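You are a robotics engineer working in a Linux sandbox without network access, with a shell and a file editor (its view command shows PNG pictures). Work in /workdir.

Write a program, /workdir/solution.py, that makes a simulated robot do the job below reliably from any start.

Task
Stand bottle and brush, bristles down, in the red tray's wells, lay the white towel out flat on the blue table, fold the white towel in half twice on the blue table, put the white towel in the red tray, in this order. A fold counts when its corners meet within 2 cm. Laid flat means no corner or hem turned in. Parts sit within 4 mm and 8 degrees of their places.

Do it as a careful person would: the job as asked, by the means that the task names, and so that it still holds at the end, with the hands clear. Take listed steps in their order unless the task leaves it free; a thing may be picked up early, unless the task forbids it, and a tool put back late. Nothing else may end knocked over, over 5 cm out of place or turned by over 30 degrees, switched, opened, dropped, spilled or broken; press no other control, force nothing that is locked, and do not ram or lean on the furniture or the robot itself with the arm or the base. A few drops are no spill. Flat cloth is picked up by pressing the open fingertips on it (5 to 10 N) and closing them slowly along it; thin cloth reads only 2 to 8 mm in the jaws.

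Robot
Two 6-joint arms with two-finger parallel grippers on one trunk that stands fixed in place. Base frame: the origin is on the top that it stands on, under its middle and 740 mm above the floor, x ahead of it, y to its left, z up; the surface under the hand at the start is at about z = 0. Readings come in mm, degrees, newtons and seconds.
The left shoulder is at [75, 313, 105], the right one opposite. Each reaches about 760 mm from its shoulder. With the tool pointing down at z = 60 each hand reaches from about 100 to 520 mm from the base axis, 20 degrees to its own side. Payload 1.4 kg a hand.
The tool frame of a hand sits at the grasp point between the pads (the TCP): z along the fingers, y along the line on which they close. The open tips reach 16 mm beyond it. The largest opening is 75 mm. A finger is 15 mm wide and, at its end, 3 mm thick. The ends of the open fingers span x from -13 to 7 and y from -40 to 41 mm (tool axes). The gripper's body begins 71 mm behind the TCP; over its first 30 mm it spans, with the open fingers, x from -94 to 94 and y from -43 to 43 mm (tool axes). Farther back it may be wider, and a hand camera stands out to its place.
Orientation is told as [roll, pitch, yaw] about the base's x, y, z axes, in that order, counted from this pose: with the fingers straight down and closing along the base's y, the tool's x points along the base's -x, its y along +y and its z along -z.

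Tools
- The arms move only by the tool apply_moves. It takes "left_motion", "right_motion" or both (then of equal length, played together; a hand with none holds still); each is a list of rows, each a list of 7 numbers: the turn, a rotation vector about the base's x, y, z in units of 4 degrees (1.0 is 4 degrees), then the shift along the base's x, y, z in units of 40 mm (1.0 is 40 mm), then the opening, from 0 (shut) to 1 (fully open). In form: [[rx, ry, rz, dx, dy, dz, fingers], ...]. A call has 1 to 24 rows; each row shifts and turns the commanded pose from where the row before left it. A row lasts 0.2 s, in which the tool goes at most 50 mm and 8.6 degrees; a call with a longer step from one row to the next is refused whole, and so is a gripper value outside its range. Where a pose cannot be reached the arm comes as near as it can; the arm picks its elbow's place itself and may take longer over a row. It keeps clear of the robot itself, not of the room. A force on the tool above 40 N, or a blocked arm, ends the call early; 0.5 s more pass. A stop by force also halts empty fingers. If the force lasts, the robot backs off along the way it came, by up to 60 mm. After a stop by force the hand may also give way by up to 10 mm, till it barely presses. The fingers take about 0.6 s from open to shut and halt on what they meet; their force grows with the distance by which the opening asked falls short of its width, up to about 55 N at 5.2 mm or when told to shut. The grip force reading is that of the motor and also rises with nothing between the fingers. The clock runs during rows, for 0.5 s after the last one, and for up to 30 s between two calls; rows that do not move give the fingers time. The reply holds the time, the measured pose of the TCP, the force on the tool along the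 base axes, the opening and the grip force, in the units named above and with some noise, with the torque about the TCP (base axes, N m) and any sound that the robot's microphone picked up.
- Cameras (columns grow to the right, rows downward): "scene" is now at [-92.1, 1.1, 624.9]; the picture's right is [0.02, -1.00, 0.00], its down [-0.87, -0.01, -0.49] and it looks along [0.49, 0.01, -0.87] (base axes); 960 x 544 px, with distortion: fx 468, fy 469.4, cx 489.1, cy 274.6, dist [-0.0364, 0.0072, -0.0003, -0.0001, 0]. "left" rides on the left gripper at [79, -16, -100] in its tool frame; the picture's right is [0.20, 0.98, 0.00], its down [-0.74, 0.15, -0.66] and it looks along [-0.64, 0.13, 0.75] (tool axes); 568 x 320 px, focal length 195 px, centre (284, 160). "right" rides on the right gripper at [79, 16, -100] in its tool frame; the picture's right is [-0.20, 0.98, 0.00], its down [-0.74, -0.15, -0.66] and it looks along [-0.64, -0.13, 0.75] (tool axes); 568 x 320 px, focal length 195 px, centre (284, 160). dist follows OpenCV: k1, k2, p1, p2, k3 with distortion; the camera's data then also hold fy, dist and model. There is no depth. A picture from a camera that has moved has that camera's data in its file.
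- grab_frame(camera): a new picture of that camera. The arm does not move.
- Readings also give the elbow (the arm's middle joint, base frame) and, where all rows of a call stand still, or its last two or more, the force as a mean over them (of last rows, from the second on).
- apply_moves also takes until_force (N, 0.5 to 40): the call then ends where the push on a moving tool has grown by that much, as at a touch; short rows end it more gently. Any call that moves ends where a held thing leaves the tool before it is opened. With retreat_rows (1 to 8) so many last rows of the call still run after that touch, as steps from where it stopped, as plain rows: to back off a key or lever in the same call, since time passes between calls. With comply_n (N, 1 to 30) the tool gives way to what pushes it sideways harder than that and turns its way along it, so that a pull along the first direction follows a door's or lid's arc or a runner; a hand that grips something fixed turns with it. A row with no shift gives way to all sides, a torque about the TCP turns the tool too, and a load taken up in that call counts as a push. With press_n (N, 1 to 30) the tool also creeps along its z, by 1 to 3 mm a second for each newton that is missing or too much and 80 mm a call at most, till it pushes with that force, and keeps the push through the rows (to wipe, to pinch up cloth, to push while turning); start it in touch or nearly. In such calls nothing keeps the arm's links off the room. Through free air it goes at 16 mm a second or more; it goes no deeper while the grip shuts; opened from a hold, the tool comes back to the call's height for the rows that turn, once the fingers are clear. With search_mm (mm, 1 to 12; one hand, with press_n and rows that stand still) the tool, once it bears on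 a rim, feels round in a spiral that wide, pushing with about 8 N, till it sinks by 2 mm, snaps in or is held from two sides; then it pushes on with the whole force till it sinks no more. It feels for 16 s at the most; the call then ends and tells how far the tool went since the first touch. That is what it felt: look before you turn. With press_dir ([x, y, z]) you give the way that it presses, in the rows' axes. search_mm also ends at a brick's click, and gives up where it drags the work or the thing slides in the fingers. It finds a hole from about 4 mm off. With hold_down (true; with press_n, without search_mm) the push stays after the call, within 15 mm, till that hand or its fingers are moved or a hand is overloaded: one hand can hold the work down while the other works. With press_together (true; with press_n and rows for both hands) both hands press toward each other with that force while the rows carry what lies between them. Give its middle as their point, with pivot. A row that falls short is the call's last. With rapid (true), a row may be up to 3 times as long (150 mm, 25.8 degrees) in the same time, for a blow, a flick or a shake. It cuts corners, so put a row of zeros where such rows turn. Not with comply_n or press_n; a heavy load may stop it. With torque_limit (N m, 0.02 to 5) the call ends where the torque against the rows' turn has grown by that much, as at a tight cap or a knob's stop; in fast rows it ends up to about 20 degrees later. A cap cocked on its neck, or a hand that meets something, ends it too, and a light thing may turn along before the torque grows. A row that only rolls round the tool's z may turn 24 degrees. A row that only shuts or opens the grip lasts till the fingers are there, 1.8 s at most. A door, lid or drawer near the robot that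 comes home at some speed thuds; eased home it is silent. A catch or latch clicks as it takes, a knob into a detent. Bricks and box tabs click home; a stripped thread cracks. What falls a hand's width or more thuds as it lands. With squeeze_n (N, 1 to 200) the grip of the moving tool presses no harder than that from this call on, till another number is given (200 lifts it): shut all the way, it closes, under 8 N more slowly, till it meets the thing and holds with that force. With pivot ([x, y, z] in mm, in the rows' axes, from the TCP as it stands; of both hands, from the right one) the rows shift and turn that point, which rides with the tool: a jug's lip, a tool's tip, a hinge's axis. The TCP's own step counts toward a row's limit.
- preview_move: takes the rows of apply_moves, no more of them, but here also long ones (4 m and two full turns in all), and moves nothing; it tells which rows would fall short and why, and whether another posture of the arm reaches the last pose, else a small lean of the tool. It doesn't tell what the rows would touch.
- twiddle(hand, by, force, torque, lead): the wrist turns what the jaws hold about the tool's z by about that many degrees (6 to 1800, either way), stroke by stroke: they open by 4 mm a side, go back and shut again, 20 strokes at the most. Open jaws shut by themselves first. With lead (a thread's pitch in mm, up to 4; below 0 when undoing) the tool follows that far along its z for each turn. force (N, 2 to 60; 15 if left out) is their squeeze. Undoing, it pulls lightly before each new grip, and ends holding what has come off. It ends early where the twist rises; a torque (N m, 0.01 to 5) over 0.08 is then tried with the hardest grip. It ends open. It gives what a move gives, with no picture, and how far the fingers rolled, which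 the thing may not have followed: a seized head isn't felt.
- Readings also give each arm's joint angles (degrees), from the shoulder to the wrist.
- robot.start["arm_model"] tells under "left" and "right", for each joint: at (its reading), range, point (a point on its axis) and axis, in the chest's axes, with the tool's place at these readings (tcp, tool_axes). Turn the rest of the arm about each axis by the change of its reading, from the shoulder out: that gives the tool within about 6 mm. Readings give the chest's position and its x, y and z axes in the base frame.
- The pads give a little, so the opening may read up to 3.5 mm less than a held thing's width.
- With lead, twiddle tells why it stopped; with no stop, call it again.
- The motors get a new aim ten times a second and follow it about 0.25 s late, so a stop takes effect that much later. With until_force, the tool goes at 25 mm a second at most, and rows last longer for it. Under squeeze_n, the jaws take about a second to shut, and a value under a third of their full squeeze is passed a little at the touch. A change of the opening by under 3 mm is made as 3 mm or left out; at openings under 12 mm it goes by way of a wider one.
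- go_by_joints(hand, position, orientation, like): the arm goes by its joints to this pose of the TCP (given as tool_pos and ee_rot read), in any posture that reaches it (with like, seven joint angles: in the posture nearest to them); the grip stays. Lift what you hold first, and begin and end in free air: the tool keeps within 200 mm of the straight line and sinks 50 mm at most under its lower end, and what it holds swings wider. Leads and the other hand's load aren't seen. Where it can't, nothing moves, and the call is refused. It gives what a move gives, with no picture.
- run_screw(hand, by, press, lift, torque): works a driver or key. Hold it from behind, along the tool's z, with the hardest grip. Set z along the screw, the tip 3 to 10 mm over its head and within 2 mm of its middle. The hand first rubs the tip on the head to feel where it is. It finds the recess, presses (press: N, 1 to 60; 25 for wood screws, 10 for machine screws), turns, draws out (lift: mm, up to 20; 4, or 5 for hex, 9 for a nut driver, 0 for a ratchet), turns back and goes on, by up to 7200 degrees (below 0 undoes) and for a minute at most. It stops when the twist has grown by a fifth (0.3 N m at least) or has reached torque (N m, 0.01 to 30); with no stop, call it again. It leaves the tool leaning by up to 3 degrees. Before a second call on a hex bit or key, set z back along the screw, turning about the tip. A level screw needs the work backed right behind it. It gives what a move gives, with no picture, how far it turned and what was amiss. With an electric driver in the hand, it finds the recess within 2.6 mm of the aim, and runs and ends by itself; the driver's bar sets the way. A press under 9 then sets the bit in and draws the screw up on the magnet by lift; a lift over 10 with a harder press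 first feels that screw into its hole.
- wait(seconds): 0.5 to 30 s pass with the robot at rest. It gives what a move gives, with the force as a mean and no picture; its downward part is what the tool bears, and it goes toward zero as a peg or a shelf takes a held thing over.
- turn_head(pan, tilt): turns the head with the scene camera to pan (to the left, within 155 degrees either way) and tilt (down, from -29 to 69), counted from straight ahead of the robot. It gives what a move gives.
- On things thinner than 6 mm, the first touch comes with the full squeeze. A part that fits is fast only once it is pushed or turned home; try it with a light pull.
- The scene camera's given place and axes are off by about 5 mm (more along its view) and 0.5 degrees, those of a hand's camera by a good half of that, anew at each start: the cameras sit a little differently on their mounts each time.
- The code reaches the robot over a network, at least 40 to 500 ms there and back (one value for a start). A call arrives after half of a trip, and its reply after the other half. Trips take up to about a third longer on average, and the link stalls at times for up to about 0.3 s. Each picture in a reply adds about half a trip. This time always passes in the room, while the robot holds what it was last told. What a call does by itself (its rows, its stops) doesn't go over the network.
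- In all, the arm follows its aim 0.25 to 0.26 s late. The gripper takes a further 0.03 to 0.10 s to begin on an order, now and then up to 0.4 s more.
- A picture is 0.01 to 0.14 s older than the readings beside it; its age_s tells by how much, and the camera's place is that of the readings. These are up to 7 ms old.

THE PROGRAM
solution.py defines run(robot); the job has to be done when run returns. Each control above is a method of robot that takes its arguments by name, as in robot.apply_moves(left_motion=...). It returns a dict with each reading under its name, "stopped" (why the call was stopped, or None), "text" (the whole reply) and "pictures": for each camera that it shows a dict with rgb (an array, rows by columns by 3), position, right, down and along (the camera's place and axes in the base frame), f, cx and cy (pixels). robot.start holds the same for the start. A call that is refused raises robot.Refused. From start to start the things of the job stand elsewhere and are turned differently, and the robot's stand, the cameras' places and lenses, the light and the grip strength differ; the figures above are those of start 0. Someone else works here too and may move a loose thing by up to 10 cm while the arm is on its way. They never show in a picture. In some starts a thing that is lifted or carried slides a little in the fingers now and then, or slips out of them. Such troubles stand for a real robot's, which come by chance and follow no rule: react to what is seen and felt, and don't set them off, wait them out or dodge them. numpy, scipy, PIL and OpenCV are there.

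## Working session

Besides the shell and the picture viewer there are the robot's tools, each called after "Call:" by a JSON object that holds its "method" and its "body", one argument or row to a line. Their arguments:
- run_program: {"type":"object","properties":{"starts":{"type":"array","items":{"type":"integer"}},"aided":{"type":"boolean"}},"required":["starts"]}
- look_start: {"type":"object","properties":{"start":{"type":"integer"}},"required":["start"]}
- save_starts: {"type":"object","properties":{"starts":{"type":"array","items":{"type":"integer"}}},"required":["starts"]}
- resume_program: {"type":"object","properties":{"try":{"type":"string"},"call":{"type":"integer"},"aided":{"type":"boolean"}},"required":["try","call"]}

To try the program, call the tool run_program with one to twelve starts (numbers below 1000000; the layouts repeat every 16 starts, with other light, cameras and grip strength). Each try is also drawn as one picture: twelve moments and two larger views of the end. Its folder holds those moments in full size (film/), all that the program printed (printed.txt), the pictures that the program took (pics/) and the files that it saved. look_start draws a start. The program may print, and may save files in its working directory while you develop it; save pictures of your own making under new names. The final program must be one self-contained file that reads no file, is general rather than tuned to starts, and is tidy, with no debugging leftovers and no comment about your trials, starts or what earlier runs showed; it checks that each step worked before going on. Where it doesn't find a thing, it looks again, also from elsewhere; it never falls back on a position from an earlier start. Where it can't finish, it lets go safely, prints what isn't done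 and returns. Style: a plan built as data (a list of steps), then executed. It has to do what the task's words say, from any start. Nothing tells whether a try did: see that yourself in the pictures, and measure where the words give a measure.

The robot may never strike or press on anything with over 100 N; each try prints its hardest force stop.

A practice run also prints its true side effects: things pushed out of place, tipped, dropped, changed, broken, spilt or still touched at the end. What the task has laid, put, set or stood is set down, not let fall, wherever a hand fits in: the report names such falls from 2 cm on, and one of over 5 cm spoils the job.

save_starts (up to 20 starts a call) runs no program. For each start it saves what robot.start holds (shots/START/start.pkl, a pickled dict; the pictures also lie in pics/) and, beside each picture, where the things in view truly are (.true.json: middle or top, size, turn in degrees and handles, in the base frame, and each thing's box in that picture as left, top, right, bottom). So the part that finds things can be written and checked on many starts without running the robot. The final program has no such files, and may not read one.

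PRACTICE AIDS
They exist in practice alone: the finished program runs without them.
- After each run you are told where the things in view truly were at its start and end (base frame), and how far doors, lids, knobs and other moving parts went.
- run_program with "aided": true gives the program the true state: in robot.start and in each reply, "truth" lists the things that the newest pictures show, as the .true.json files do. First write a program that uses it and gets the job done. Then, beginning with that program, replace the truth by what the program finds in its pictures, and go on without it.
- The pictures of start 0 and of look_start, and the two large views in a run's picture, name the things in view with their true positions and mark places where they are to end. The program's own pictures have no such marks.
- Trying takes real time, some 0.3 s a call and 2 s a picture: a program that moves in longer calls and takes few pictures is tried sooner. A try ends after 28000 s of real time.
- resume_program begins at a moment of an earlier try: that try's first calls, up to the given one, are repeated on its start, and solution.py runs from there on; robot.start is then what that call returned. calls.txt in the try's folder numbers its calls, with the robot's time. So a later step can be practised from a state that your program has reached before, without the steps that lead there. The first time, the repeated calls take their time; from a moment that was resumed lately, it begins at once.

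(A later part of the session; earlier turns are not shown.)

```bash
cd /workdir; ls; wc -l src/*; cat src/i_cloth.py
```

```text
dev
final_072.py
pics
runs
shots
solution.py
src
src_028
src_029
src_030
src_036
src_043
src_047
src_048
src_051
src_070
src_071
start0
  131 src/a_geom.py
  146 src/b_rig.py
   68 src/c_view.py
  119 src/d_shapes.py
  108 src/e_find.py
   50 src/f_cell.py
  330 src/g_parts.py
  150 src/h_towel.py
  424 src/i_cloth.py
   72 src/z_plan.py
 1598 total
# ---------------------------------------------------------------- handling the towel

# The opening to begin with, the inner fingertip's depth from the hem, the fingers' tilt toward the cloth, the push,
# and how well the hand's picture has to agree with the towel's outline.
Pinch = namedtuple("Pinch", "gap depth tilt force agreement")
FINE_PINCH, FIRM_PINCH = Pinch(32, 17, 17, 4, 0.72), Pinch(34, 18, 12, 5, 0.72)
MIDDLING_PINCH, DEEP_PINCH = Pinch(42, 27, 9, 5, 0.68), Pinch(50, 34, 10, 7, 0.5)
INWARD = {"left": -1, "right": 1}


def lowest_tip(rotation, gap):
    """How far the lower fingertip lies under the tool's point."""
    return abs(rotation[2, 1]) * gap / 2 - rotation[2] @ BETWEEN_TIPS


def tool_pose(hand, tips, rotation):
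    """The pose that has the fingertips at a point, with the rotation or as near to it as the arm allows."""
    rotation = within_reach(hand, tips - rotation @ BETWEEN_TIPS + 8 * UP, rotation)
    return tips - rotation @ BETWEEN_TIPS, rotation


def touch_down(rig, hand, force):
    rig.nudge({hand: UP * (lowest_tip(rig.rotation(hand), rig.gap[hand]) + 5 - rig.position(hand)[2])},
              pace=6, until_force=12)
    rig.press([hand], force)
    if rig.position(hand)[2] - lowest_tip(rig.rotation(hand), rig.gap[hand]) > 26:
        raise Trouble("the fingers have not come down to the table")


def pinch(cell, hand, towel, spot, aside, inward, yaw, style, hover=30.0, trust=(40, 40), error=0.0):
    """Pinch up the hem at aside from a spot of the outline; gives what seen_by_hand made of that spot.

    The spot is moved by the error already known, then by the hand's own sighting: by trust at most, along the hem
    and across it.
    """
    rig, spot = cell.rig, spot + error
    place = at_height(spot + aside + inward * style.depth / 2, hover + 25)
    outward = level(place - ARM_FOOT[hand])

    def pose(spot, twist):
        rotation = leaned(hand, place + 12 * outward, pointing(facing(yaw + twist), inward, style.tilt),
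                          outward - min(outward @ inward, 0) * inward)
        if rotation is None:
            raise Trouble("the towel is out of reach")
        inner_tip = rotation @ (BETWEEN_TIPS + [0, np.sign(rotation[:, 1] @ inward) * style.gap / 2, 0])
        return at_height(spot + aside + inward * style.depth - turn(-UP * twist) @ inner_tip,
                         hover + lowest_tip(rotation, style.gap)), rotation

    rig.travel({hand: pose(spot, 0)}, gap=style.gap)
    rig.settle({hand: pose(spot, 0)[0]}, 4.0)
    if all(rig.gap.values()):
        still_there(cell, towel)
    seen, twist = seen_by_hand(cell, hand, towel.moved(error), spot, style.agreement)
    spot = spot + sum(way * np.clip((seen - spot) @ way, -most, most)
                      for way, most in zip((left_of(inward), inward), trust))
    rig.go(hand, *pose(spot, twist), pace=20)
    rig.settle({hand: pose(spot, twist)[0]}, 1.5)
    touch_down(rig, hand, style.force)
    SHOW('pressed', [hand])  #D
    count, still = int(style.gap / 8), (0 * UP, 0 * UP)
    closing = [(0 * UP, inward * 0.45 * style.gap / count, style.gap * (1 - row / count))
               for row in range(1, count + 1)]
    rig.play({hand: [(*still, style.gap)] * 2 + closing + [(*still, 0)] * 3},
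             press_n=style.force, press_dir=[0, 0, -1], squeeze_n=200)
    rig.fingers([hand], 0)
    rig.lift_off([hand])
    SHOW('pinched', [hand])  #D
    still_holding(rig, [hand])
    return spot, twist


def carry(rig, paths, pace):
    if not rig.move(paths, pace=pace):
        raise Trouble("a hand was stopped while it carried the towel")
    still_holding(rig, paths)


def slide(cell, towel, spots, ways):
    """Press on the cloth at a spot for each hand and slide it along the table."""
    rig, hovers = cell.rig, {}
    for hand, yaw in zip(HANDS, (-120, -45)):
        farther = max(spots[hand], spots[hand] + ways[hand], key=lambda spot: span(spot - ARM_FOOT[hand]))
        hovers[hand] = tool_pose(hand, spots[hand] + 40 * UP, tool_pose(hand, farther + 40 * UP, facing(yaw))[1])
    rig.travel(hovers, gap=16)
    rig.settle({hand: hovers[hand][0] for hand in HANDS}, 4.0)
    still_there(cell, towel)
    for hand in HANDS:
        rig.nudge({hand: UP * (12 - rig.fingertips(hand)[2])}, pace=6, until_force=12)
    rig.press(HANDS, 5)
    SHOW('slide')  #D
    rig.nudge(ways, pace=12, press_n=5, press_dir=[0, 0, -1])
    SHOW('slid'); NOTE('ways', *ways.values())  #D
    rig.lift_off(HANDS)
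    rig.shift(HANDS, 40 * UP, pace=20)


def towel_lane(cell, margin=23):
    """The y of the towel's left and right end where it lies between the tray and the blue table's right edge."""
    right = cell.table[0, 1] + margin
    return {"left": right + TOWEL_LENGTH, "right": right}


def nearest_hem(y, spare=0.0):
    """The least x at which the right hand can still work at a hem, with so much room to spare."""
    foot_x, foot_y, _ = ARM_FOOT["right"]
    return max(172.0 + spare, foot_x + np.sqrt(max((150 + spare) ** 2 - (y - foot_y) ** 2, 0)))


# ---------------------------------------------------------------- laying it flat

def take_long_edge(cell, towel):
    """Pull the towel's left edge straight by its far corner, then take its near corner too."""
    rig = cell.rig
    corner, _, back = towel.corner(heading(45))
    pinch(cell, "right", towel, corner, 40 * back, left_of(back), bearing(-back), DEEP_PINCH, hover=40, trust=(10, 10))
    start = rig.position("right")
    pulled = np.array([615.0, min(start[1], -110.0), 60.0])
    trailing = towel.corner(heading(140))[0]
    trailing = pulled + min(span(trailing - pulled), 385) * level(trailing - pulled)
    edge = -np.degrees(np.arcsin(np.clip((trailing[1] + 220) / 350, 0.5, 0.75)))
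    swung = at_height(trailing + 350 * heading(edge), 70)
    carry(rig, {"right": [(start + 25 * UP, rig.rotation("right")), (pulled, facing(0)), (swung, facing(-30))]}, 15)

    for _ in range(5):
        towel = survey_towel(cell, ["left"])
        corner, _, short_edge = towel.corner(heading(edge + 140))
        crowding = corner[1] + 45 - cell.in_tray([0, -165, 0])[1]
        if crowding > 0:
            carry(rig, {"right": [(rig.position("right") + heading(-62) * (1.6 * crowding + 15), facing(-30))]}, 15)
            continue
        try:
            pinch(cell, "left", towel, corner, 14 * left_of(short_edge), short_edge, bearing(short_edge) + 90,
                  DEEP_PINCH)
            return
        except Trouble:
            rig.withdraw(["left"])
    raise Trouble("the towel's second corner could not be taken")


def take_near_corners(cell, towel, ahead, styles):
    """Pinch both near corners with the first style that holds; gives where each hand saw its corner, and its twist."""
    sightings = {}
    for hand, aside in zip(HANDS, (-13, 17)):
        for style in styles:
            try:
                sightings[hand] = pinch(cell, hand, towel, towel.near[hand], aside * left_of(ahead), ahead,
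                                        bearing(ahead) - 90, style)
                break
            except Trouble:
                if cell.rig.gap[hand] or style is styles[-1]:
                    raise
                cell.rig.withdraw([hand])
    return sightings


def lay_towel(cell, margins, lag):
    """Hang the towel up by the held edge and lay it down away from the robot, the left hand behind by lag.

    The loose hem is first dragged a little way, which pulls it out where it has landed tucked under.
    """
    rig, lane = cell.rig, towel_lane(cell)
    rows = {hand: lane[hand] + INWARD[hand] * margins[hand] for hand in HANDS}
    nearest = next(x for x in range(185, 300, 5)
                   if leaned("right", np.array([x, rows["right"], 325]), facing(-90)) is not None)
    hung = {"left": np.array([nearest - lag, rows["left"], 325]), "right": np.array([nearest, rows["right"], 325])}

    held = {hand: rig.position(hand) for hand in HANDS}
    yaws = {hand: yaw_of(rig.rotation(hand)) for hand in HANDS}
    first, last = (points["right"] - points["left"] for points in (held, hung))
    centre, goal = held["left"] + first / 2, np.array([340, hung["left"][1] + last[1] / 2, 325])
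    paths = {hand: [] for hand in HANDS}
    for share in np.arange(1, 9) / 8:
        half = heading(bearing(first) * (1 - share) + bearing(last) * share) \
            * (span(first) * (1 - share) + span(last) * share) / 2
        point = centre + (goal - centre) * [share, share, share ** 0.6]
        for hand in HANDS:
            paths[hand].append((point + INWARD[hand] * half, facing(yaws[hand] * (1 - share) - 90 * share)))
    carry(rig, paths, 25)

    cell.look('scene')  #D
    stations = ((60, 330), (0, 325), (5, 288), (45, 271), (103, 256),
                (148, 216), (203, 153), (256, 88), (296, 48), (328, 35))
    carry(rig, {hand: [(at_height(hung[hand] + [x, 0, 0], z), facing(-90)) for x, z in stations] for hand in HANDS}, 19)
    SHOW('laid')  #D
    rig.fingers(HANDS, 45, rows=2)
    rig.shift(HANDS, [22, 0, 5], 70 * UP, pace=14)


def smooth_towel(cell, towel):
    """Draw the towel square and taut by two corners."""
    lane, nearest = towel_lane(cell), min(corner[0] for corner in towel.near.values())
    least = nearest_hem(lane["right"], 16)
    if nearest > least + 8:
        corners, outward, x = towel.near, -towel.ahead, max(min(nearest - 35, 220), least)
    else:
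        corners, outward = towel.far, towel.ahead
        x = min(max(max(corner[0] for corner in towel.far.values()) + 20, least + TOWEL_WIDTH + 10), 535)
    slide(cell, towel, {hand: corners[hand] - 30 * outward + 32 * INWARD[hand] * towel.left for hand in HANDS},
          {hand: np.array([x, lane[hand] - 4 * INWARD[hand], 0]) - corners[hand] for hand in HANDS})


def flatten_towel(cell):
    """Spread a crumpled towel; smooth one that is laid out, or turn it over where smoothing is not enough."""
    towel = survey_towel(cell)
    spread, before, cell.towel_was = towel.area / TOWEL_LENGTH / TOWEL_WIDTH, cell.towel_was, None
    if spread < 0.78 or towel.lengths().min() < 0.8 * TOWEL_LENGTH:
        take_long_edge(cell, towel)
        lay_towel(cell, {"left": 18, "right": 36}, 55 if cell.rig.opening("left") > 3.9 else 12)
        cell.towel_was = "laid"
    elif before == "smoothed" and not towel.is_flat() or before == "laid" and spread < 0.93:
        take_near_corners(cell, towel, towel.ahead, (MIDDLING_PINCH, DEEP_PINCH))
        lay_towel(cell, {"left": 12, "right": 12}, 5)
        cell.towel_was = "laid"
    else:
        smooth_towel(cell, towel)
        cell.towel_was = "smoothed"


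def towel_lies_flat(cell):
    """Flat, all on the blue table, and with room for a hand at both near corners."""
    towel = survey_towel(cell)
    NOTE('flat', towel.lengths(), towel.depths(), towel.is_flat(), round(towel.area / TOWEL_LENGTH / TOWEL_WIDTH, 3))  #D
    return (towel.is_flat() and over_table(towel.outline, cell.table, 3).all() and abs(bearing(towel.ahead)) < 5
            and towel.near["left"][1] < cell.in_tray([0, -165, 0])[1] - 18
            and towel.near["right"][0] > nearest_hem(towel.near["right"][1], 6))


# ---------------------------------------------------------------- folding and stowing it

def fold_away(cell):
    """First fold: both hands lay the near corners on the far ones.

    They stop short by the lip that unrolls from the fingers. The upper layer is laid a little to the right,
    for it comes out longer on the inside of the second fold.
    """
    rig, towel = cell.rig, survey_towel(cell)
    ahead = level(sum(towel.far.values()) - sum(towel.near.values()))
    inward = {hand: INWARD[hand] * left_of(ahead) for hand in HANDS}
    offsets = {"left": 27 * inward["left"] - 13 * ahead, "right": 11 * inward["right"] - 10.5 * ahead}
    room = min(towel.near["right"][0] - nearest_hem(towel.near["right"][1]), towel.near["left"][0] - 160)
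    pull = -ahead * np.clip(room, 8, 85)
    starts, far, twists = {}, {}, {}
    sightings = take_near_corners(cell, towel, ahead, (FINE_PINCH, FIRM_PINCH, MIDDLING_PINCH))
    for hand, (near, twists[hand]) in sightings.items():
        starts[hand] = near + (offsets[hand] @ inward[hand]) * inward[hand] + pull
        far[hand] = towel.far[hand] + near - towel.near[hand] + pull
        NOTE('held', hand, rig.fingertips(hand) - near)  #D
    cell.look('scene')  #D

    def pose(hand, share, z):
        tips = at_height(starts[hand] + share * (far[hand] + offsets[hand] - starts[hand]), z)
        position, rotation = tool_pose(hand, tips, facing(bearing(ahead) - 90 + twists[hand]))
        return position + UP * share * sag(rotation), rotation

    def arc(*stations):
        return {hand: [pose(hand, *station) for station in stations] for hand in HANDS}

    def sight():
        """Follow the far corners; gives by how much the fingertips miss their marks."""
        far.update({hand: corner_seen(cell, hand, far[hand], ahead, inward[hand]) for hand in HANDS})
        return max(abs((far[hand] + offsets[hand] - rig.fingertips(hand)) @ ahead) for hand in HANDS)

    def close_in(share, z, within):
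        carry(rig, arc((share, z)), 10)
        rig.settle({hand: pose(hand, share, z)[0] for hand in HANDS}, within)

    carry(rig, arc((0.0, 16)), 8)
    SHOW('pulled'); cell.look('scene')  #D
    carry(rig, arc((0.08, 45), (0.28, 88), (0.5, 103), (0.7, 84), (0.8, 58), (0.86, 44)), 16)
    sight()
    close_in(0.965, 30, 2.0)
    sight()
    close_in(1.0, 20, 1.5)
    if sight() > 1.5:
        NOTE('chase')  #D
        carry(rig, arc((1.0, 34)), 10)
        close_in(1.0, 20, 1.2)
    SHOW('over'); NOTE('tips', rig.fingertips('left'), rig.fingertips('right')); cell.look('left'); cell.look('right'); cell.look('scene')  #D
    rig.play({hand: [(0 * UP, 4 * ahead, gap) for gap in (14, 28)] for hand in HANDS})
    rig.shift(HANDS, 14 * ahead + 6 * UP, 70 * UP, pace=12)


def folded_to(cell, length, depth):
    towel = survey_towel(cell)
    NOTE('size', towel.lengths(), towel.depths())  #D
    return towel.measures(length, depth)


def draw_strip(cell):
    """Slide the folded strip in line with the tray, with room for a hand between them."""
    towel, lane = survey_towel(cell), towel_lane(cell, 18)
    length, back = towel.lengths().mean(), towel.depths().mean() / 2 - 38
    ends = {hand: (towel.near[hand] + towel.far[hand]) / 2 for hand in HANDS}
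    goals = {hand: np.array([cell.tray[0][0] - 3, lane["right"] + length * (hand == "left"), 0]) for hand in HANDS}
    along = level(ends["left"] - ends["right"])
    spots = {hand: ends[hand] + 60 * INWARD[hand] * along + back * left_of(along) for hand in HANDS}
    slide(cell, towel, spots, {hand: goals[hand] + [-back, 60 * INWARD[hand], 0] - spots[hand] for hand in HANDS})


def strip_in_line(cell):
    towel = survey_towel(cell)
    ends = {hand: (towel.near[hand] + towel.far[hand]) / 2 for hand in HANDS}
    NOTE('in line', *ends.values())  #D
    return (towel.measures(TOWEL_LENGTH, TOWEL_WIDTH / 2) and over_table(towel.outline, cell.table, 0).all()
            and all(abs(end[0] - cell.tray[0][0]) < 24 for end in ends.values())
            and ends["left"][1] < cell.in_tray([0, -165, 0])[1] - 36)


def fold_across(cell):
    """Second fold: the right hand lays the strip's left end on its right end, crease on crease."""
    rig, towel = cell.rig, survey_towel(cell)
    across = level(towel.far["right"] + towel.near["right"] - towel.far["left"] - towel.near["left"])
    ahead, grip = left_of(across), 80
    marks, middles = {}, {}
    for hand, outward in (("left", -across), ("right", across)):
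        crease = towel.edge(towel.near[hand] + 40 * ahead - 35 * outward, -ahead)
        marks[hand], middles[hand] = (towel.edge(crease + depth * ahead, outward) for depth in (20, grip))

    def pose(tips, twist, tilt, lean=0.0):
        return tool_pose("right", tips, pointing(pointing(facing(bearing(ahead) + twist), ahead, lean), -across, tilt))

    def sight(end, tilt):
        rig.travel({"right": pose(marks[end] + 10 * ahead + 36 * UP, 0, tilt)}, gap=12)
        seen, twist = seen_by_hand(cell, "right", towel, marks[end])
        return seen - marks[end], twist

    def reach(tips, twist):
        rig.go("right", *pose(tips, twist, 40), pace=10)
        rig.settle({"right": pose(tips, twist, 40)[0]}, 1.2)

    end_error, last_twist = sight("right", 40)
    target, last_twist = middles["right"] + end_error - 2 * ahead - 9 * across + 26 * UP, last_twist - 7
    reach(target, last_twist)
    beyond = end_beyond_fingers(cell, across)
    NOTE('dry', beyond, rig.fingertips('right') - target)  #D
    target = target + across * ((rig.fingertips("right") - target) @ across + beyond - 9)
    error = sight("left", -MIDDLING_PINCH.tilt)[0]
    source, twist = pinch(cell, "right", towel, middles["left"], 0 * UP, across, bearing(ahead), MIDDLING_PINCH,
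                          hover=34, trust=(0, 20), error=error)
    start, lean = rig.fingertips("right"), max(np.degrees(np.arcsin(rig.rotation("right")[:, 2] @ ahead)) - 3, 0)
    target = target + ahead * (0.6 * lean + 0.4 * (source - middles["left"] - end_error) @ ahead)
    NOTE('held', start - source); cell.look('scene')  #D

    def arc(*stations):
        return {"right": [pose(at_height(start + share * (target - start), z), twist + share * (last_twist - twist),
                               tilt, lean) for share, z, tilt in stations]}

    carry(rig, arc((0.08, 62, -8), (0.28, 127, 0), (0.5, 156, 15), (0.7, 137, 30), (0.86, 96, 40), (0.94, 56, 40)), 16)
    SHOW('short', ['right']); cell.look('scene'); cell.look('right')  #D
    carry(rig, arc((1.0, 26, 40)), 10)
    rig.settle({"right": arc((1.0, 26, 40))["right"][0][0]}, 1.2)
    with suppress(Trouble): NOTE('beyond', end_beyond_fingers(cell, across))  #D
    SHOW('over', ['right']); NOTE('tips', rig.fingertips('right'), target); cell.look('right'); cell.look('scene')  #D
    rig.fingers(["right"], 22, rows=2)
    rig.shift(["right"], 25 * across + 15 * UP, 10 * across + 55 * UP, pace=12)


def scoop_crease(cell, towel, crease):
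    """Slide the left hand's lower finger under the packet's crease and close on all its layers."""
    rig, inward, gap = cell.rig, -towel.left, 54
    rotation = pointing(facing(bearing(towel.ahead)), inward, 63)
    hover = crease - 25 * inward + 25 * UP - rotation @ (BETWEEN_TIPS + [0, gap / 2, 0])
    rig.travel({"left": (hover, rotation)}, gap=gap)
    rig.settle({"left": hover}, 2.5)
    still_there(cell, towel)
    touch_down(rig, "left", 4)
    floor = rig.position("left")[2]
    rig.lift_off(["left"], 2)
    rig.nudge({"left": 22 * inward}, pace=7.5)
    rig.bear_down("left", 2, floor + 2.5, rows=4)
    rig.nudge({"left": 15 * inward + 2 * UP}, pace=5)
    SHOW('under', ['left']); cell.look('left')  #D
    openings = *range(gap - 4, 20, -4), 14, 7, 0, 0
    rig.play({"left": [(0 * UP, -1.2 * UP * (20 < opening < 46), opening) for opening in openings]})


def nip_crease(cell, crease):
    """Take the packet's crease from above, as is needed where it lies by or in the tray."""
    rig = cell.rig
    if cell.from_tray(crease)[1] > 70:
        raise Trouble("no hand fits between the towel and the wells")
    rig.travel({"left": tool_pose("left", crease + cell.tray_shift + [0, -10, 80], facing(0))}, gap=44)
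    rig.nudge({"left": -55 * UP}, pace=6, until_force=12)
    rig.press(["left"], 5, rows=10)
    rig.fingers(["left"], 0, rows=7, press_n=5, press_dir=[0, 0, -1])
    rig.fingers(["left"], 0, rows=2)


def stow_towel(cell):
    """Take the packet by its crease and draw it over the rim into the tray, until its open end is inside too."""
    rig, towel = cell.rig, survey_towel(cell)
    crease = towel.edge((sum(towel.near.values()) + sum(towel.far.values())) / 4, towel.left)
    if cell.from_tray(crease)[1] < -320:
        scoop_crease(cell, towel, crease)
    else:
        nip_crease(cell, crease)
    rig.lift_off(["left"])
    SHOW('crease', ['left']); cell.look('scene'); cell.look('left')  #D
    still_holding(rig, ["left"])

    def poses(*stations):
        return [(cell.in_tray([0, y, z]) + cell.tray_shift, pointing(facing(0), heading(-90), tilt))
                for y, z, tilt in stations if y > min(cell.from_tray(crease)[1], 10)]

    lifted = rig.position("left") + [0, 25, 28], pointing(rig.rotation("left"), heading(90), 13)
    carry(rig, {"left": [lifted] + poses((-250, 85, 35), (-180, 125, 30), (-80, 135, 30))}, 14)
    SHOW('raised', ['left']); cell.look('scene')  #D
    carry(rig, {"left": poses((-20, 108, 30), (20, 75, 15), (42, 46, 0))}, 14)
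    more = 0.0
    for _ in range(2):
        more = np.clip(more - 136 - packet_end(cell), more, 40)
        NOTE('more', more)  #D
        carry(rig, {"left": poses((42 + more, 46, -0.6 * more))}, 10)
    SHOW('stowed', ['left']); cell.look('scene')  #D
    rig.fingers(["left"], 36)
    rig.shift(["left"], [0, -10 - more, 90], pace=15)


def towel_in_tray(cell):
    outline = cell.from_tray(survey_towel(cell).outline)
    NOTE('in tray', outline.min(0), outline.max(0))  #D
    return bool(np.all((outline[:, :2] > [-110, -163]) & (outline[:, :2] < [130, 112])))
```

```bash
cd /workdir; cat src/z_plan.py src/h_towel.py
```

```text
# ---------------------------------------------------------------- the plan

# A step that builds on the one before is tried again only while that one's result still holds.
Step = namedtuple("Step", "name act worked tries builds_on_last")
PLAN = [
    Step("stand the bottle in its well",
         lambda cell: stand_part(cell, "bottle"), lambda cell: part_stands(cell, "bottle"), 8, False),
    Step("stand the brush in its well",
         lambda cell: stand_part(cell, "brush"), lambda cell: part_stands(cell, "brush"), 8, False),
    Step("lay the towel out flat", flatten_towel, towel_lies_flat, 12, False),
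    Step("fold the towel in half",
         fold_away, lambda cell: folded_to(cell, TOWEL_LENGTH, TOWEL_WIDTH / 2), 4, True),
    Step("draw the folded towel in line with the tray", draw_strip, strip_in_line, 5, True),
    Step("fold the towel in half again",
         fold_across, lambda cell: folded_to(cell, TOWEL_LENGTH / 2, TOWEL_WIDTH / 2), 4, True),
    Step("put the towel in the tray", stow_towel, towel_in_tray, 3, False),
]


def let_go(cell):
    """Set down whatever the hands hold, and take them away."""
    rig = cell.rig
    for hand in HANDS:
        if rig.gap[hand] == 0:
            rig.fingers([hand], 0, rows=2)
            if rig.opening(hand) > 12:
                rig.bear_down(hand, 4, floor=45)
            elif rig.opening(hand) > 0.7:
                rig.go(hand, at_height(rig.position(hand), 40), pace=10, until_force=12)
    rig.withdraw([hand for hand in HANDS if rig.gap[hand] == 0 or rig.position(hand)[2] < 170])


def attempt(cell, step):
    try:
        NOTE('STEP', step.act.__name__); _WATCH[0] = step.name.split()[2] if 'stand' in step.name else 'towel'  #D
        step.act(cell)
    except (Trouble, cell.robot.Refused) as trouble:
        print(f"{step.name}: {trouble}")
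        SHOW('trouble')  #D
        with suppress(Trouble, cell.robot.Refused):
            let_go(cell)


def holds(cell, step):
    try:
        return step.worked(cell)
    except (Trouble, cell.robot.Refused) as trouble:
        print(f"{step.name}: {trouble}")
        return False


def can_begin(cell, index):
    return not PLAN[index].builds_on_last or holds(cell, PLAN[index - 1])


def run(robot):
    cell, index, tries_left = Cell(robot), 0, [step.tries for step in PLAN]
    while index < len(PLAN) and tries_left[index]:
        tries_left[index] -= 1
        attempt(cell, PLAN[index])
        NOTE('CHECK', PLAN[index].name)  #D
        if holds(cell, PLAN[index]):
            index += 1
        elif not can_begin(cell, index):
            if not can_begin(cell, index - 1):
                break
            index -= 1
    if index < len(PLAN):
        print("Not done:", "; ".join(step.name for step in PLAN[index:]))
    NOTE('STEP end'); cell.look('scene')  #D
# ---------------------------------------------------------------- seeing the towel

TOWEL_LENGTH, TOWEL_WIDTH = 420.0, 295.0


class Towel:
    """The towel's outline on the table, clockwise from above, as the scene camera sees it."""

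    def __init__(self, outline):
        outline = outline[::-1] if cv2.contourArea(outline[:, :2].astype(np.float32), True) > 0 else outline
        self.outline = along_loop(outline, outline[:, :2], 1.0)[0]
        flat = self.outline[:, :2].astype(np.float32)
        self.area = cv2.contourArea(flat)
        self.ahead = heading(wrapped(cv2.minAreaRect(flat)[2], 90))
        self.left = left_of(self.ahead)
        self.far, self.near = ({hand: self.corner(way * self.ahead + side * self.left)[0]
                                for hand, side in zip(HANDS, (1, -1))} for way in (1, -1))

    def corner(self, direction):
        """The outline's outermost point toward a direction, and the ways along the outline from it."""
        index = int(np.argmax(self.outline @ direction))
        run = lambda steps: np.take(self.outline, index + steps, 0, mode="wrap")
        return (at_height(run(0), 0), *(level(run(way * 110) - run(way * 20)) for way in (1, -1)))

    def edge(self, inside, direction):
        """Where the outline lies from a point within it toward a direction."""
        offsets = self.outline - at_height(inside, self.outline[0, 2])
        beside = (abs(offsets @ left_of(direction)) < 12) & (offsets @ direction > 0)
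        if not beside.any():
            raise Trouble("the towel has not the shape that it should have")
        return at_height(inside, 0) + direction * np.median(offsets[beside] @ direction)

    def moved(self, shift):
        return Towel(self.outline + shift)

    def lengths(self):
        """From left to right, at the near and at the far edge."""
        return np.array([span(row["left"] - row["right"]) for row in (self.near, self.far)])

    def depths(self):
        """From near to far, at the left and at the right end."""
        return np.array([span(self.far[hand] - self.near[hand]) for hand in HANDS])

    def measures(self, length, depth):
        """Whether the outline has about this size; a bulging crease looks wider than it is."""
        excess = np.r_[self.lengths() - length, self.depths() - depth]
        return bool(np.all((excess > -30) & (excess < 42)))

    def is_flat(self):
        """A turned-in corner or hem, or a ruck, shortens a side or takes from the area."""
        lengths, depths = self.lengths(), self.depths()
        return (self.area > 0.957 * TOWEL_LENGTH * TOWEL_WIDTH and max(np.ptp(lengths), np.ptp(depths)) < 20
                and 0.95 < depths.min() / lengths.max() * TOWEL_LENGTH / TOWEL_WIDTH < 1.1)


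def find_towel(view, table, arms=()):
    """The largest white patch on the table; arms are points along the upper arms, which are white too."""
    white = view.mask("white") * (view.light > 0.25)
    for point in arms:
        radius = 42 * view.focal[0] / max((point - view.origin) @ view.axes[2], 100)
        cv2.circle(white, tuple(int(pixel) for pixel in view.project(point)), int(radius), 0, -1)
    points = grid(table[0] + [40, 2], table[1] + [25, 0], 1.0, 5)
    bright = np.pad(despeckled(sample(white, view.project(points)) > 0.5, 5), 20)
    padded = cv2.morphologyEx(bright, cv2.MORPH_CLOSE, cv2.getStructuringElement(cv2.MORPH_ELLIPSE, (17, 17)))
    patches = blobs(padded[20:-20, 20:-20], 8000)
    if not patches:
        return None
    contour = max(cv2.findContours(patches[0].astype(np.uint8), cv2.RETR_EXTERNAL, cv2.CHAIN_APPROX_NONE)[0], key=len)
    contour = cv2.approxPolyDP(contour, 1.0, True)[:, 0]
    return Towel(points[contour[:, 1], contour[:, 0]])


def survey_towel(cell, hands=HANDS):
    """The towel as it is seen with these hands parked."""
    cell.park(hands)
    arms = [point for hand in hands
            for point in np.linspace(ARM_FOOT[hand] + 105 * UP, cell.rig.now[hand + "_elbow"], 20)]
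    return cell.survey(lambda view: find_towel(view, cell.table, arms), "towel", park=False)


def still_there(cell, towel):
    """Make sure that the bare table does not show where the towel lay."""
    view, ways = cell.look("scene"), np.roll(towel.outline, -12, 0) - np.roll(towel.outline, 12, 0)
    inside = towel.outline[None] - 9 * np.array([left_of(level(way)) for way in ways])
    bare = sample(view.mask("table") * (1 - view.mask("white")) * (view.light > -0.35), view.project(inside))
    NOTE('still there', round(float(bare.mean()), 3))  #D
    if bare.mean() > 0.12:
        raise Trouble("the towel has been moved")


def packet_end(cell):
    """The y, in the tray's axes, at which the white of the packet begins."""
    view, points = cell.look("scene"), grid((-60, -230), (60, -60), 2.0, 18)
    white = despeckled(sample(view.mask("white"), view.project(cell.tray[0] + points @ cell.tray[1].T)) > 0.5, 5)
    return points[white.mean(1) > 0.25, 0, 1].min(initial=-60)


def corner_seen(cell, hand, guess, ahead, inward):
    """The end of the far hem near a guess, as a hand sees it."""
    view, points = cell.look(hand), grid(guess - 50, guess + 50, 0.5, 4 + sag(cell.rig.rotation(hand)))
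    white = view.mask("white")
    bare_beyond = sample(view.mask("table") * (1 - white), view.project(points + 6 * ahead))
    patches = blobs(despeckled(sample(white, view.project(points)) * bare_beyond > 0.5, 3), 150)
    if not patches:
        return guess
    corner = at_height(points[patches[0]][np.argmax(points[patches[0]] @ (ahead - inward))], 0)
    NOTE('corner', hand, guess, corner - guess)  #D
    return corner if abs(corner - guess).max() < 45 else guess


def end_beyond_fingers(cell, across):
    """How far the cloth under the right hand's fingertips reaches beyond them."""
    view, steps = cell.look("right"), np.arange(-8, 45, 0.5)
    points = at_height(cell.rig.fingertips("right"), 8) + steps[:, None, None] * across \
        - np.arange(4, 14)[:, None] * left_of(across)
    bare = np.mean(sample(view.red - view.blue, view.project(points)) < 0.25, 1) > 0.5
    if not bare.any():
        raise Trouble("the towel's end is not where it was")
    return steps[bare].min()


def seen_by_hand(cell, hand, towel, spot, least=0.72):
    """Where a spot of the towel's outline lies for a hand, and by how much that hand must turn to be true to it."""
    view, half, slack = cell.look(hand), 70, 40
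    marks = view.mask("white") - view.mask("table") * (1 - view.mask("white"))
    around = grid(spot - half - slack, spot + half + slack - 0.5, 1.0, 0)
    known = np.where(over_table(around, cell.table, 4), -1, around[..., 1] < cell.table[0, 1] - 14).astype(np.float32)
    cv2.fillPoly(known, [np.round(towel.outline[:, :2] - around[0, 0, :2]).astype(np.int32)], 1)
    window = grid((-half, -half), (half, half), 1.0, 4)
    weight = np.exp(-np.sum(window[..., :2] ** 2, 2) / 2 / 34 ** 2)
    steps = -grid((-slack, -slack), (slack + 1, slack + 1), 1.0, 0)
    seen = spot
    for _ in range(2):
        fits = []
        for twist in range(-10, 11, 2):
            points = seen + window @ turn(UP * twist).T
            patch = (sample(marks, view.project(points)) * weight).astype(np.float32)
            match = cv2.matchTemplate(known, patch, cv2.TM_CCORR) / (abs(patch).sum() + 1e-6)
            places = seen + steps @ turn(UP * twist).T
            merit = match - 3e-5 * np.sum((places - spot) ** 2, 2) - 1e-4 * twist ** 2
            best = np.unravel_index(np.argmax(merit), merit.shape)
            fits.append((merit[best], match[best], places[best], twist))
        _, agreement, seen, twist = max(fits, key=lambda fit: fit[0])
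    NOTE('hand sees', hand, spot, seen - spot, twist, round(agreement, 2))  #D
    if agreement < least:
        raise Trouble("the towel is not where it was")
    tool = at_height(cell.rig.position(hand), 0)
    return tool + turn(-UP * twist) @ (seen - tool), twist
```

```bash
cd /workdir; cat src/a_geom.py src/b_rig.py src/c_view.py src/f_cell.py
```

```text
from collections import namedtuple
from contextlib import suppress
from itertools import product

import cv2
import numpy as np
from scipy.optimize import least_squares
from scipy.spatial.transform import Rotation

# All lengths are in mm and all angles in degrees, in the robot's base frame.

HANDS = ("left", "right")
UP = np.array([0.0, 0.0, 1.0])
FINGERS_DOWN = np.diag([-1.0, 1.0, -1.0])
FULL_OPENING = 75.0
BETWEEN_TIPS = np.array([-3.0, 0.0, 16.0])
ARM_FOOT = {"left": np.array([60.0, 300.0, 0.0]), "right": np.array([60.0, -300.0, 0.0])}


class Trouble(Exception):
    """A step did not go as it should."""


# ---------------------------------------------------------------- geometry

def at_height(p, z):
    return np.array([p[0], p[1], z], float)


def span(v):
    """Level length of a vector."""
    return float(np.hypot(v[0], v[1]))


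def level(v):
    """Level unit vector along v."""
    return at_height(v, 0) / max(span(v), 1e-9)


def left_of(v):
    return np.array([-v[1], v[0], 0.0])


def bearing(v):
    return float(np.degrees(np.arctan2(v[1], v[0])))


def heading(angle):
    return np.array([np.cos(np.radians(angle)), np.sin(np.radians(angle)), 0.0])


def wrapped(angle, period=360.0):
    return (angle + period / 2) % period - period / 2


def turn(vector):
    return Rotation.from_rotvec(vector, degrees=True).as_matrix()


def turn_between(start, end):
    return Rotation.from_matrix(end @ start.T).as_rotvec(degrees=True)


def facing(yaw):
    """Fingers straight down, the hand's camera looking along the bearing yaw."""
    return turn(UP * yaw) @ FINGERS_DOWN


def yaw_of(rotation):
    return bearing(rotation[:, 1]) - 90


def pointing(rotation, direction, angle):
    """The same tool, leaned so that its fingers point toward a level direction."""
    return turn(-left_of(level(direction)) * angle) @ rotation


def aligning(start, end):
    """The smallest rotation that takes one unit vector to another."""
    axis = np.cross(start, end)
    return turn(axis / max(np.linalg.norm(axis), 1e-9) * np.degrees(np.arccos(np.clip(start @ end, -1, 1))))


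def joint_angles(hand, position, rotation):
    """The six joint angles for a tool pose, or None where the arm is too short."""
    upper, fore = 264.0, 252.3
    tool_x, tool_z = rotation[:, 0], rotation[:, 2]
    knuckle = position - 44.7 * tool_x - 166.0 * tool_z - ARM_FOOT[hand]
    out = level(knuckle)
    pitch = np.arctan2(tool_z @ out, tool_z[2]) % (2 * np.pi)
    wrist = span(knuckle) - 20.0 - 74.1 * np.sin(pitch), knuckle[2] - 105.0 - 74.1 * np.cos(pitch)
    stretch = np.hypot(*wrist)
    if not 60.0 < stretch < 498.0:
        return None
    shoulder = np.arctan2(*wrist) - np.arccos((stretch**2 + upper**2 - fore**2) / (2 * stretch * upper))
    elbow = np.arccos((stretch**2 - upper**2 - fore**2) / (2 * upper * fore)) + np.radians(13.77)
    hinge = np.sin(pitch) * UP - np.cos(pitch) * out
    roll = np.arctan2(np.cross(hinge, tool_x) @ tool_z, -hinge @ tool_x)
    swing = np.arccos(np.clip(-tool_z @ left_of(out), -1, 1))
    return np.degrees([-np.arctan2(out[1], out[0]), shoulder, elbow, pitch - shoulder - elbow, swing, roll])


def reaches(hand, position, rotation):
    angles = joint_angles(hand, position, rotation)
    return angles is not None and bool(np.all(angles > [-140, -80, 5, -82, 10, -114])
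                                       and np.all(angles < [165, 110, 168, 82, 170, 114]))


def leaned(hand, position, rotation, direction=None):
    """The rotation with the least lean (away from the arm's foot, unless told) that reaches, or None."""
    direction = position - ARM_FOOT[hand] if direction is None else direction
    options = (pointing(rotation, direction, angle) for angle in range(80))
    return next((option for option in options if reaches(hand, position, option)), None)


def sag(rotation):
    """How much lower than it reads a hand hangs that has to lean this far to reach out."""
    return 0.44 * np.degrees(np.arccos(np.clip(-rotation[2, 2], -1, 1)))


def within_reach(hand, position, rotation):
    """A rotation near the wanted one with which the hand gets to a position."""
    outward = position - ARM_FOOT[hand]
    easing = turn_between(rotation, pointing(facing(bearing(outward)), outward, 25))
    for share in np.linspace(0, 1, 11):
        found = leaned(hand, position, turn(share * easing) @ rotation)
        if found is not None:
            return found
    raise Trouble(f"the {hand} hand cannot reach {np.round(position)}")



# ---------------------------------------------------------------- the robot

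class Rig:
    """The robot, moved from where its readings say that it is."""

    def __init__(self, robot):
        self.robot = robot
        self.now = robot.start
        self.gap = {hand: self.opening(hand) if self.opening(hand) > 12 else 0.0 for hand in HANDS}

    def position(self, hand):
        return np.array(self.now[hand + "_tool_pos"], float)

    def rotation(self, hand):
        return Rotation.from_euler("xyz", self.now[hand + "_ee_rot"], degrees=True).as_matrix() @ FINGERS_DOWN

    def opening(self, hand):
        return float(self.now[hand + "_opening"])

    def cut_short(self):
        return bool(self.now["stopped"]) or any("out of reach" in key for key in self.now)

    def play(self, steps, **options):
        """Run rows given per hand as (turn, shift, opening); False if they ended early."""
        rows = {hand + "_motion": [[*map(float, np.r_[np.divide(spin, 4), np.divide(shift, 40)]),
                                    float(np.clip(gap / FULL_OPENING, 0, 1))] for spin, shift, gap in own]
                for hand, own in steps.items()}
        for hand, own in steps.items():
            self.gap[hand] = own[-1][2]
        for first in range(0, len(next(iter(rows.values()))), 24):
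            self.now = self.robot.apply_moves(**{key: own[first:first + 24] for key, own in rows.items()}, **options)
            if self.cut_short():
                return False
        return True

    def move(self, paths, pace=35.0, gap=None, **options):
        """Take one or both hands through lists of (position, rotation), leaning where the reach needs it."""
        last = {hand: (self.position(hand), self.rotation(hand)) for hand in paths}
        sent = dict(last)
        steps = {hand: [] for hand in paths}
        for goals in zip(*paths.values()):
            legs = {hand: (np.asarray(p, float) - last[hand][0], turn_between(last[hand][1], r))
                    for hand, (p, r) in zip(paths, goals)}
            count = max(int(np.ceil(max(np.linalg.norm(shift) / pace, np.linalg.norm(spin) / 7.0, 1e-6)))
                        for shift, spin in legs.values())
            for _ in range(count):
                rows = {}
                for hand, (shift, spin) in legs.items():
                    p, r = last[hand] = last[hand][0] + shift / count, turn(spin / count) @ last[hand][1]
                    r = within_reach(hand, p, r)
                    rows[hand] = turn_between(sent[hand][1], r), p - sent[hand][0]
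                    sent[hand] = p, r
                parts = max(int(np.linalg.norm(spin) / 8.2) + 1 for spin, _ in rows.values())
                for hand, (spin, shift) in rows.items():
                    steps[hand] += [(spin / parts, shift / parts, self.gap[hand] if gap is None else gap)] * parts
        return self.play(steps, **options)

    def go(self, hand, position, rotation=None, **options):
        return self.move({hand: [(position, self.rotation(hand) if rotation is None else rotation)]}, **options)

    def shift(self, hands, *steps, **options):
        """Take the hands through the same steps one after the other."""
        return self.move({hand: [(self.position(hand) + way, self.rotation(hand)) for way in np.cumsum(steps, 0)]
                          for hand in hands}, **options)

    def travel(self, goals, height=185.0, gap=None):
        """Rise, swing round the arms' feet clear of all that stands, and come down at (position, rotation)."""
        paths = {}
        for hand, (position, rotation) in goals.items():
            ends = [(self.position(hand), self.rotation(hand)), (np.asarray(position, float), rotation)]
            polar = np.array([[span(p - ARM_FOOT[hand]), bearing(p - ARM_FOOT[hand]),
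                               wrapped(yaw_of(r) - bearing(p - ARM_FOOT[hand])), max(p[2], height)] for p, r in ends])
            paths[hand] = [(at_height(ends[0][0], polar[0, 3]), ends[0][1])]
            for share in np.arange(1, 6) / 5:
                radius, angle, roll, z = polar[0] + share * (polar[1] - polar[0])
                tilt = sum(weight * turn_between(facing(yaw_of(r)), r) @ facing(yaw_of(r))
                           for weight, (_, r) in zip((1 - share, share), ends))
                point = ARM_FOOT[hand] + radius * heading(angle) + z * UP
                paths[hand].append((point, facing(angle + roll) @ turn(tilt)))
            paths[hand].append(ends[1])
        arrived = self.move(paths, pace=45, gap=gap)
        short = max(np.linalg.norm(goal[0] - self.position(hand)) for hand, goal in goals.items())
        if not arrived and (self.now["stopped"] or short > 25):
            raise Trouble("an arm was stopped on its way")

    def nudge(self, shifts, pace=20.0, **options):
        """Shift the hands' commands as they are, without turning the tools."""
        count = int(max(np.linalg.norm(shift) for shift in shifts.values()) / pace) + 1
        return self.play({hand: [(0 * UP, np.divide(shift, count), self.gap[hand])] * count
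                          for hand, shift in shifts.items()}, **options)

    def settle(self, goals, within=1.5):
        """Take up what the soft joints trail behind their goals."""
        for _ in range(4):
            misses = {hand: goal - self.position(hand) for hand, goal in goals.items()}
            misses = {hand: miss for hand, miss in misses.items() if np.linalg.norm(miss) > within}
            if not misses:
                break
            self.nudge(misses)

    def fingertips(self, hand):
        return self.position(hand) + self.rotation(hand) @ BETWEEN_TIPS

    def fingers(self, hands, gap, rows=1, **options):
        return self.play({hand: [(0 * UP, 0 * UP, self.gap[hand] + (gap - self.gap[hand]) * (row + 1) / rows)
                                 for row in range(rows)] for hand in hands}, **options)

    def press(self, hands, force, rows=7, **options):
        self.play({hand: [(0 * UP, 0 * UP, self.gap[hand])] * rows for hand in hands},
                  press_n=force, press_dir=[0, 0, -1], **options)

    def bear_down(self, hand, force, floor=0.0, rows=8):
        """Press until the tool sinks no more, or has come down to a height."""
        for _ in range(8):
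            height = self.position(hand)[2]
            self.press([hand], force, rows)
            if self.position(hand)[2] > height - 2 or self.position(hand)[2] < floor:
                break

    def lift_off(self, hands, rise=6.0):
        """Rise out of a press until the tools really move."""
        goals = {hand: self.position(hand)[2] + rise for hand in hands}
        for _ in range(6):
            low = {hand: UP * (goal - self.position(hand)[2] + 6) for hand, goal in goals.items()
                   if self.position(hand)[2] < goal - 1}
            if not low:
                break
            self.nudge(low)

    def withdraw(self, hands):
        """Open the fingers where they are and rise; an arm that is at a joint's end rises by its joints."""
        for hand in hands:
            self.fingers([hand], 50, rows=2, squeeze_n=200)
            goal = self.position(hand) + 70 * UP
            if not self.go(hand, goal, pace=20) and self.position(hand)[2] < goal[2] - 35:
                rotation = within_reach(hand, goal + 50 * UP, facing(bearing(goal - ARM_FOOT[hand]))) @ FINGERS_DOWN
                with suppress(self.robot.Refused):
                    self.now = self.robot.go_by_joints(
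                        hand=hand, position=(goal + 50 * UP).tolist(),
                        orientation=Rotation.from_matrix(rotation).as_euler("xyz", degrees=True).tolist())


def still_holding(rig, hands, thing="towel"):
    if any(rig.opening(hand) < 0.7 for hand in hands):
        raise Trouble(f"the {thing} is not in the fingers")
# ---------------------------------------------------------------- pictures

class View:
    """A picture with its camera's place, its colours taken relative to the blue table's."""

    def __init__(self, picture, shift=0.0):
        self.rgb = cv2.GaussianBlur(np.asarray(picture["rgb"], np.float32), (0, 0), 0.6)
        self.origin = np.array(picture["position"], float) + shift
        self.axes = np.array([picture["right"], picture["down"], picture["along"]], float)
        self.focal = np.array([picture["f"], picture.get("fy", picture["f"])], float)
        self.centre = np.array([picture["cx"], picture["cy"]], float) - 0.5
        self.distortion = np.array(picture.get("dist", np.zeros(5)), float)

        logs = np.log(self.rgb + 4)
        smooth = cv2.blur(logs, (7, 7)).reshape(-1, 3)
        smooth = smooth[(smooth[:, 1] > 3.6) & (smooth[:, 2] - smooth[:, 1] > -0.1)]
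        blueness = smooth[:, 2] - smooth[:, 0]
        table = smooth[blueness > max(np.percentile(blueness, 95) - 0.15, 0.1)] if len(smooth) else smooth
        logs -= np.median(table, 0) if len(table) > 500 else np.float32([4.62, 4.79, 4.92])
        self.red, self.light, self.blue = logs[..., 0] - logs[..., 1], logs[..., 1], logs[..., 2] - logs[..., 1]
        self.colour = np.dstack([self.red, self.blue, 0.4 * self.light])

    def mask(self, kind):
        red, blue, light = self.red, self.blue, self.light
        if kind == "table":
            found = (abs(red - blue) < 0.2) & (abs(red + blue) < 0.25) & (light > -0.9)
        elif kind == "white":
            found = (red - blue > 0.18) & (red - blue < 0.62) & (red > 0) & (red < 0.33) & (light > -0.35)
        elif kind == "red":
            found = (red > 0.6) & (red + blue > 0.25)
        elif kind == "green":
            found = (red < -0.15) & (blue < -0.3)
        else:
            found = (red > 0.25) & (blue < -0.35) & (red + blue < 0.25)
        return found.astype(np.float32)

    def project(self, points):
        local = (np.asarray(points, float) - self.origin) @ self.axes.T
        depth = np.maximum(local[..., 2], 1.0)
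        x, y = local[..., 0] / depth, local[..., 1] / depth
        k1, k2, p1, p2, k3 = self.distortion
        r2 = np.minimum(x * x + y * y, 3.0)
        gain = 1 + r2 * (k1 + r2 * (k2 + r2 * k3))
        bent = [x * gain + 2 * p1 * x * y + p2 * (r2 + 2 * x * x), y * gain + 2 * p2 * x * y + p1 * (r2 + 2 * y * y)]
        return np.stack(bent, -1) * self.focal + self.centre

    def on_plane(self, pixels, z):
        flat = (np.asarray(pixels, float) - self.centre) / self.focal
        straight = cv2.undistortPoints(flat.reshape(-1, 1, 2), np.eye(3), self.distortion).reshape(flat.shape)
        rays = straight @ self.axes[:2] + self.axes[2]
        return self.origin + rays * (z - self.origin[2]) / np.minimum(rays[..., 2:], -1e-3)

    def shows(self, pixels, margin):
        return np.all((pixels > margin) & (pixels < np.array(self.rgb.shape[1::-1]) - margin), -1)


def sample(image, pixels):
    """Interpolated values of an image at a two-dimensional array of pixels; zero outside it."""
    pixels = np.clip(pixels, -1e4, 1e4).astype(np.float32)
    return cv2.remap(image, pixels[..., 0], pixels[..., 1], cv2.INTER_LINEAR)


def grid(low, high, step, z):
    """Points of a level grid, x along the rows and y along the columns."""
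    x, y = np.meshgrid(np.arange(low[0], high[0], step), np.arange(low[1], high[1], step))
    return np.dstack([x, y, np.full(x.shape, float(z))])


# ---------------------------------------------------------------- the workplace

class Cell:
    """The robot with its cameras, and what it has last seen of the table and the tray."""

    def __init__(self, robot):
        self.robot, self.rig = robot, Rig(robot)
        self.camera_offsets = {hand: camera_offset(View(robot.start["pictures"][hand]), self.rig.position(hand),
                                                   self.rig.rotation(hand), self.rig.opening(hand)) for hand in HANDS}
        self.table = self.tray = None
        self.head = None
        self.towel_was = None
        self.tray_shift = np.zeros(3)

    def look(self, camera):
        picture = self.robot.grab_frame(camera=camera)["pictures"][camera]
        return View(picture, self.rig.rotation(camera) @ self.camera_offsets[camera] if camera in HANDS else 0.0)

    def park(self, hands=HANDS):
        """Swing the arms out to the sides, where they hide nothing."""
        goals = {hand: (ARM_FOOT[hand] + radius * heading(angle) + 190 * UP, facing(angle))
                 for hand, radius, angle in (("left", 350, 92), ("right", 460, -94)) if hand in hands}
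        goals = {hand: goal for hand, goal in goals.items() if span(goal[0] - self.rig.position(hand)) > 30}
        if goals:
            self.rig.travel(goals)

    def survey(self, finder, name, park=True):
        """What finder makes of the scene camera's picture; the head turns elsewhere while it finds nothing."""
        if park:
            self.park()
        for head in ((0, 55), (25, 45), (-25, 45), (0, 66)):
            if head != self.head:
                self.robot.turn_head(pan=head[0], tilt=head[1])
                self.head = head
            view = self.look("scene")
            if self.table is None:
                self.table = find_table(view)
            self.tray = find_tray(view) or self.tray
            found = finder(view) if self.table is not None and self.tray else None
            if found is not None:
                return found
        raise Trouble(f"the {name} is not to be seen")

    def in_tray(self, point):
        return self.tray[0] + self.tray[1] @ point

    def from_tray(self, points):
        return (points - self.tray[0]) @ self.tray[1]
```

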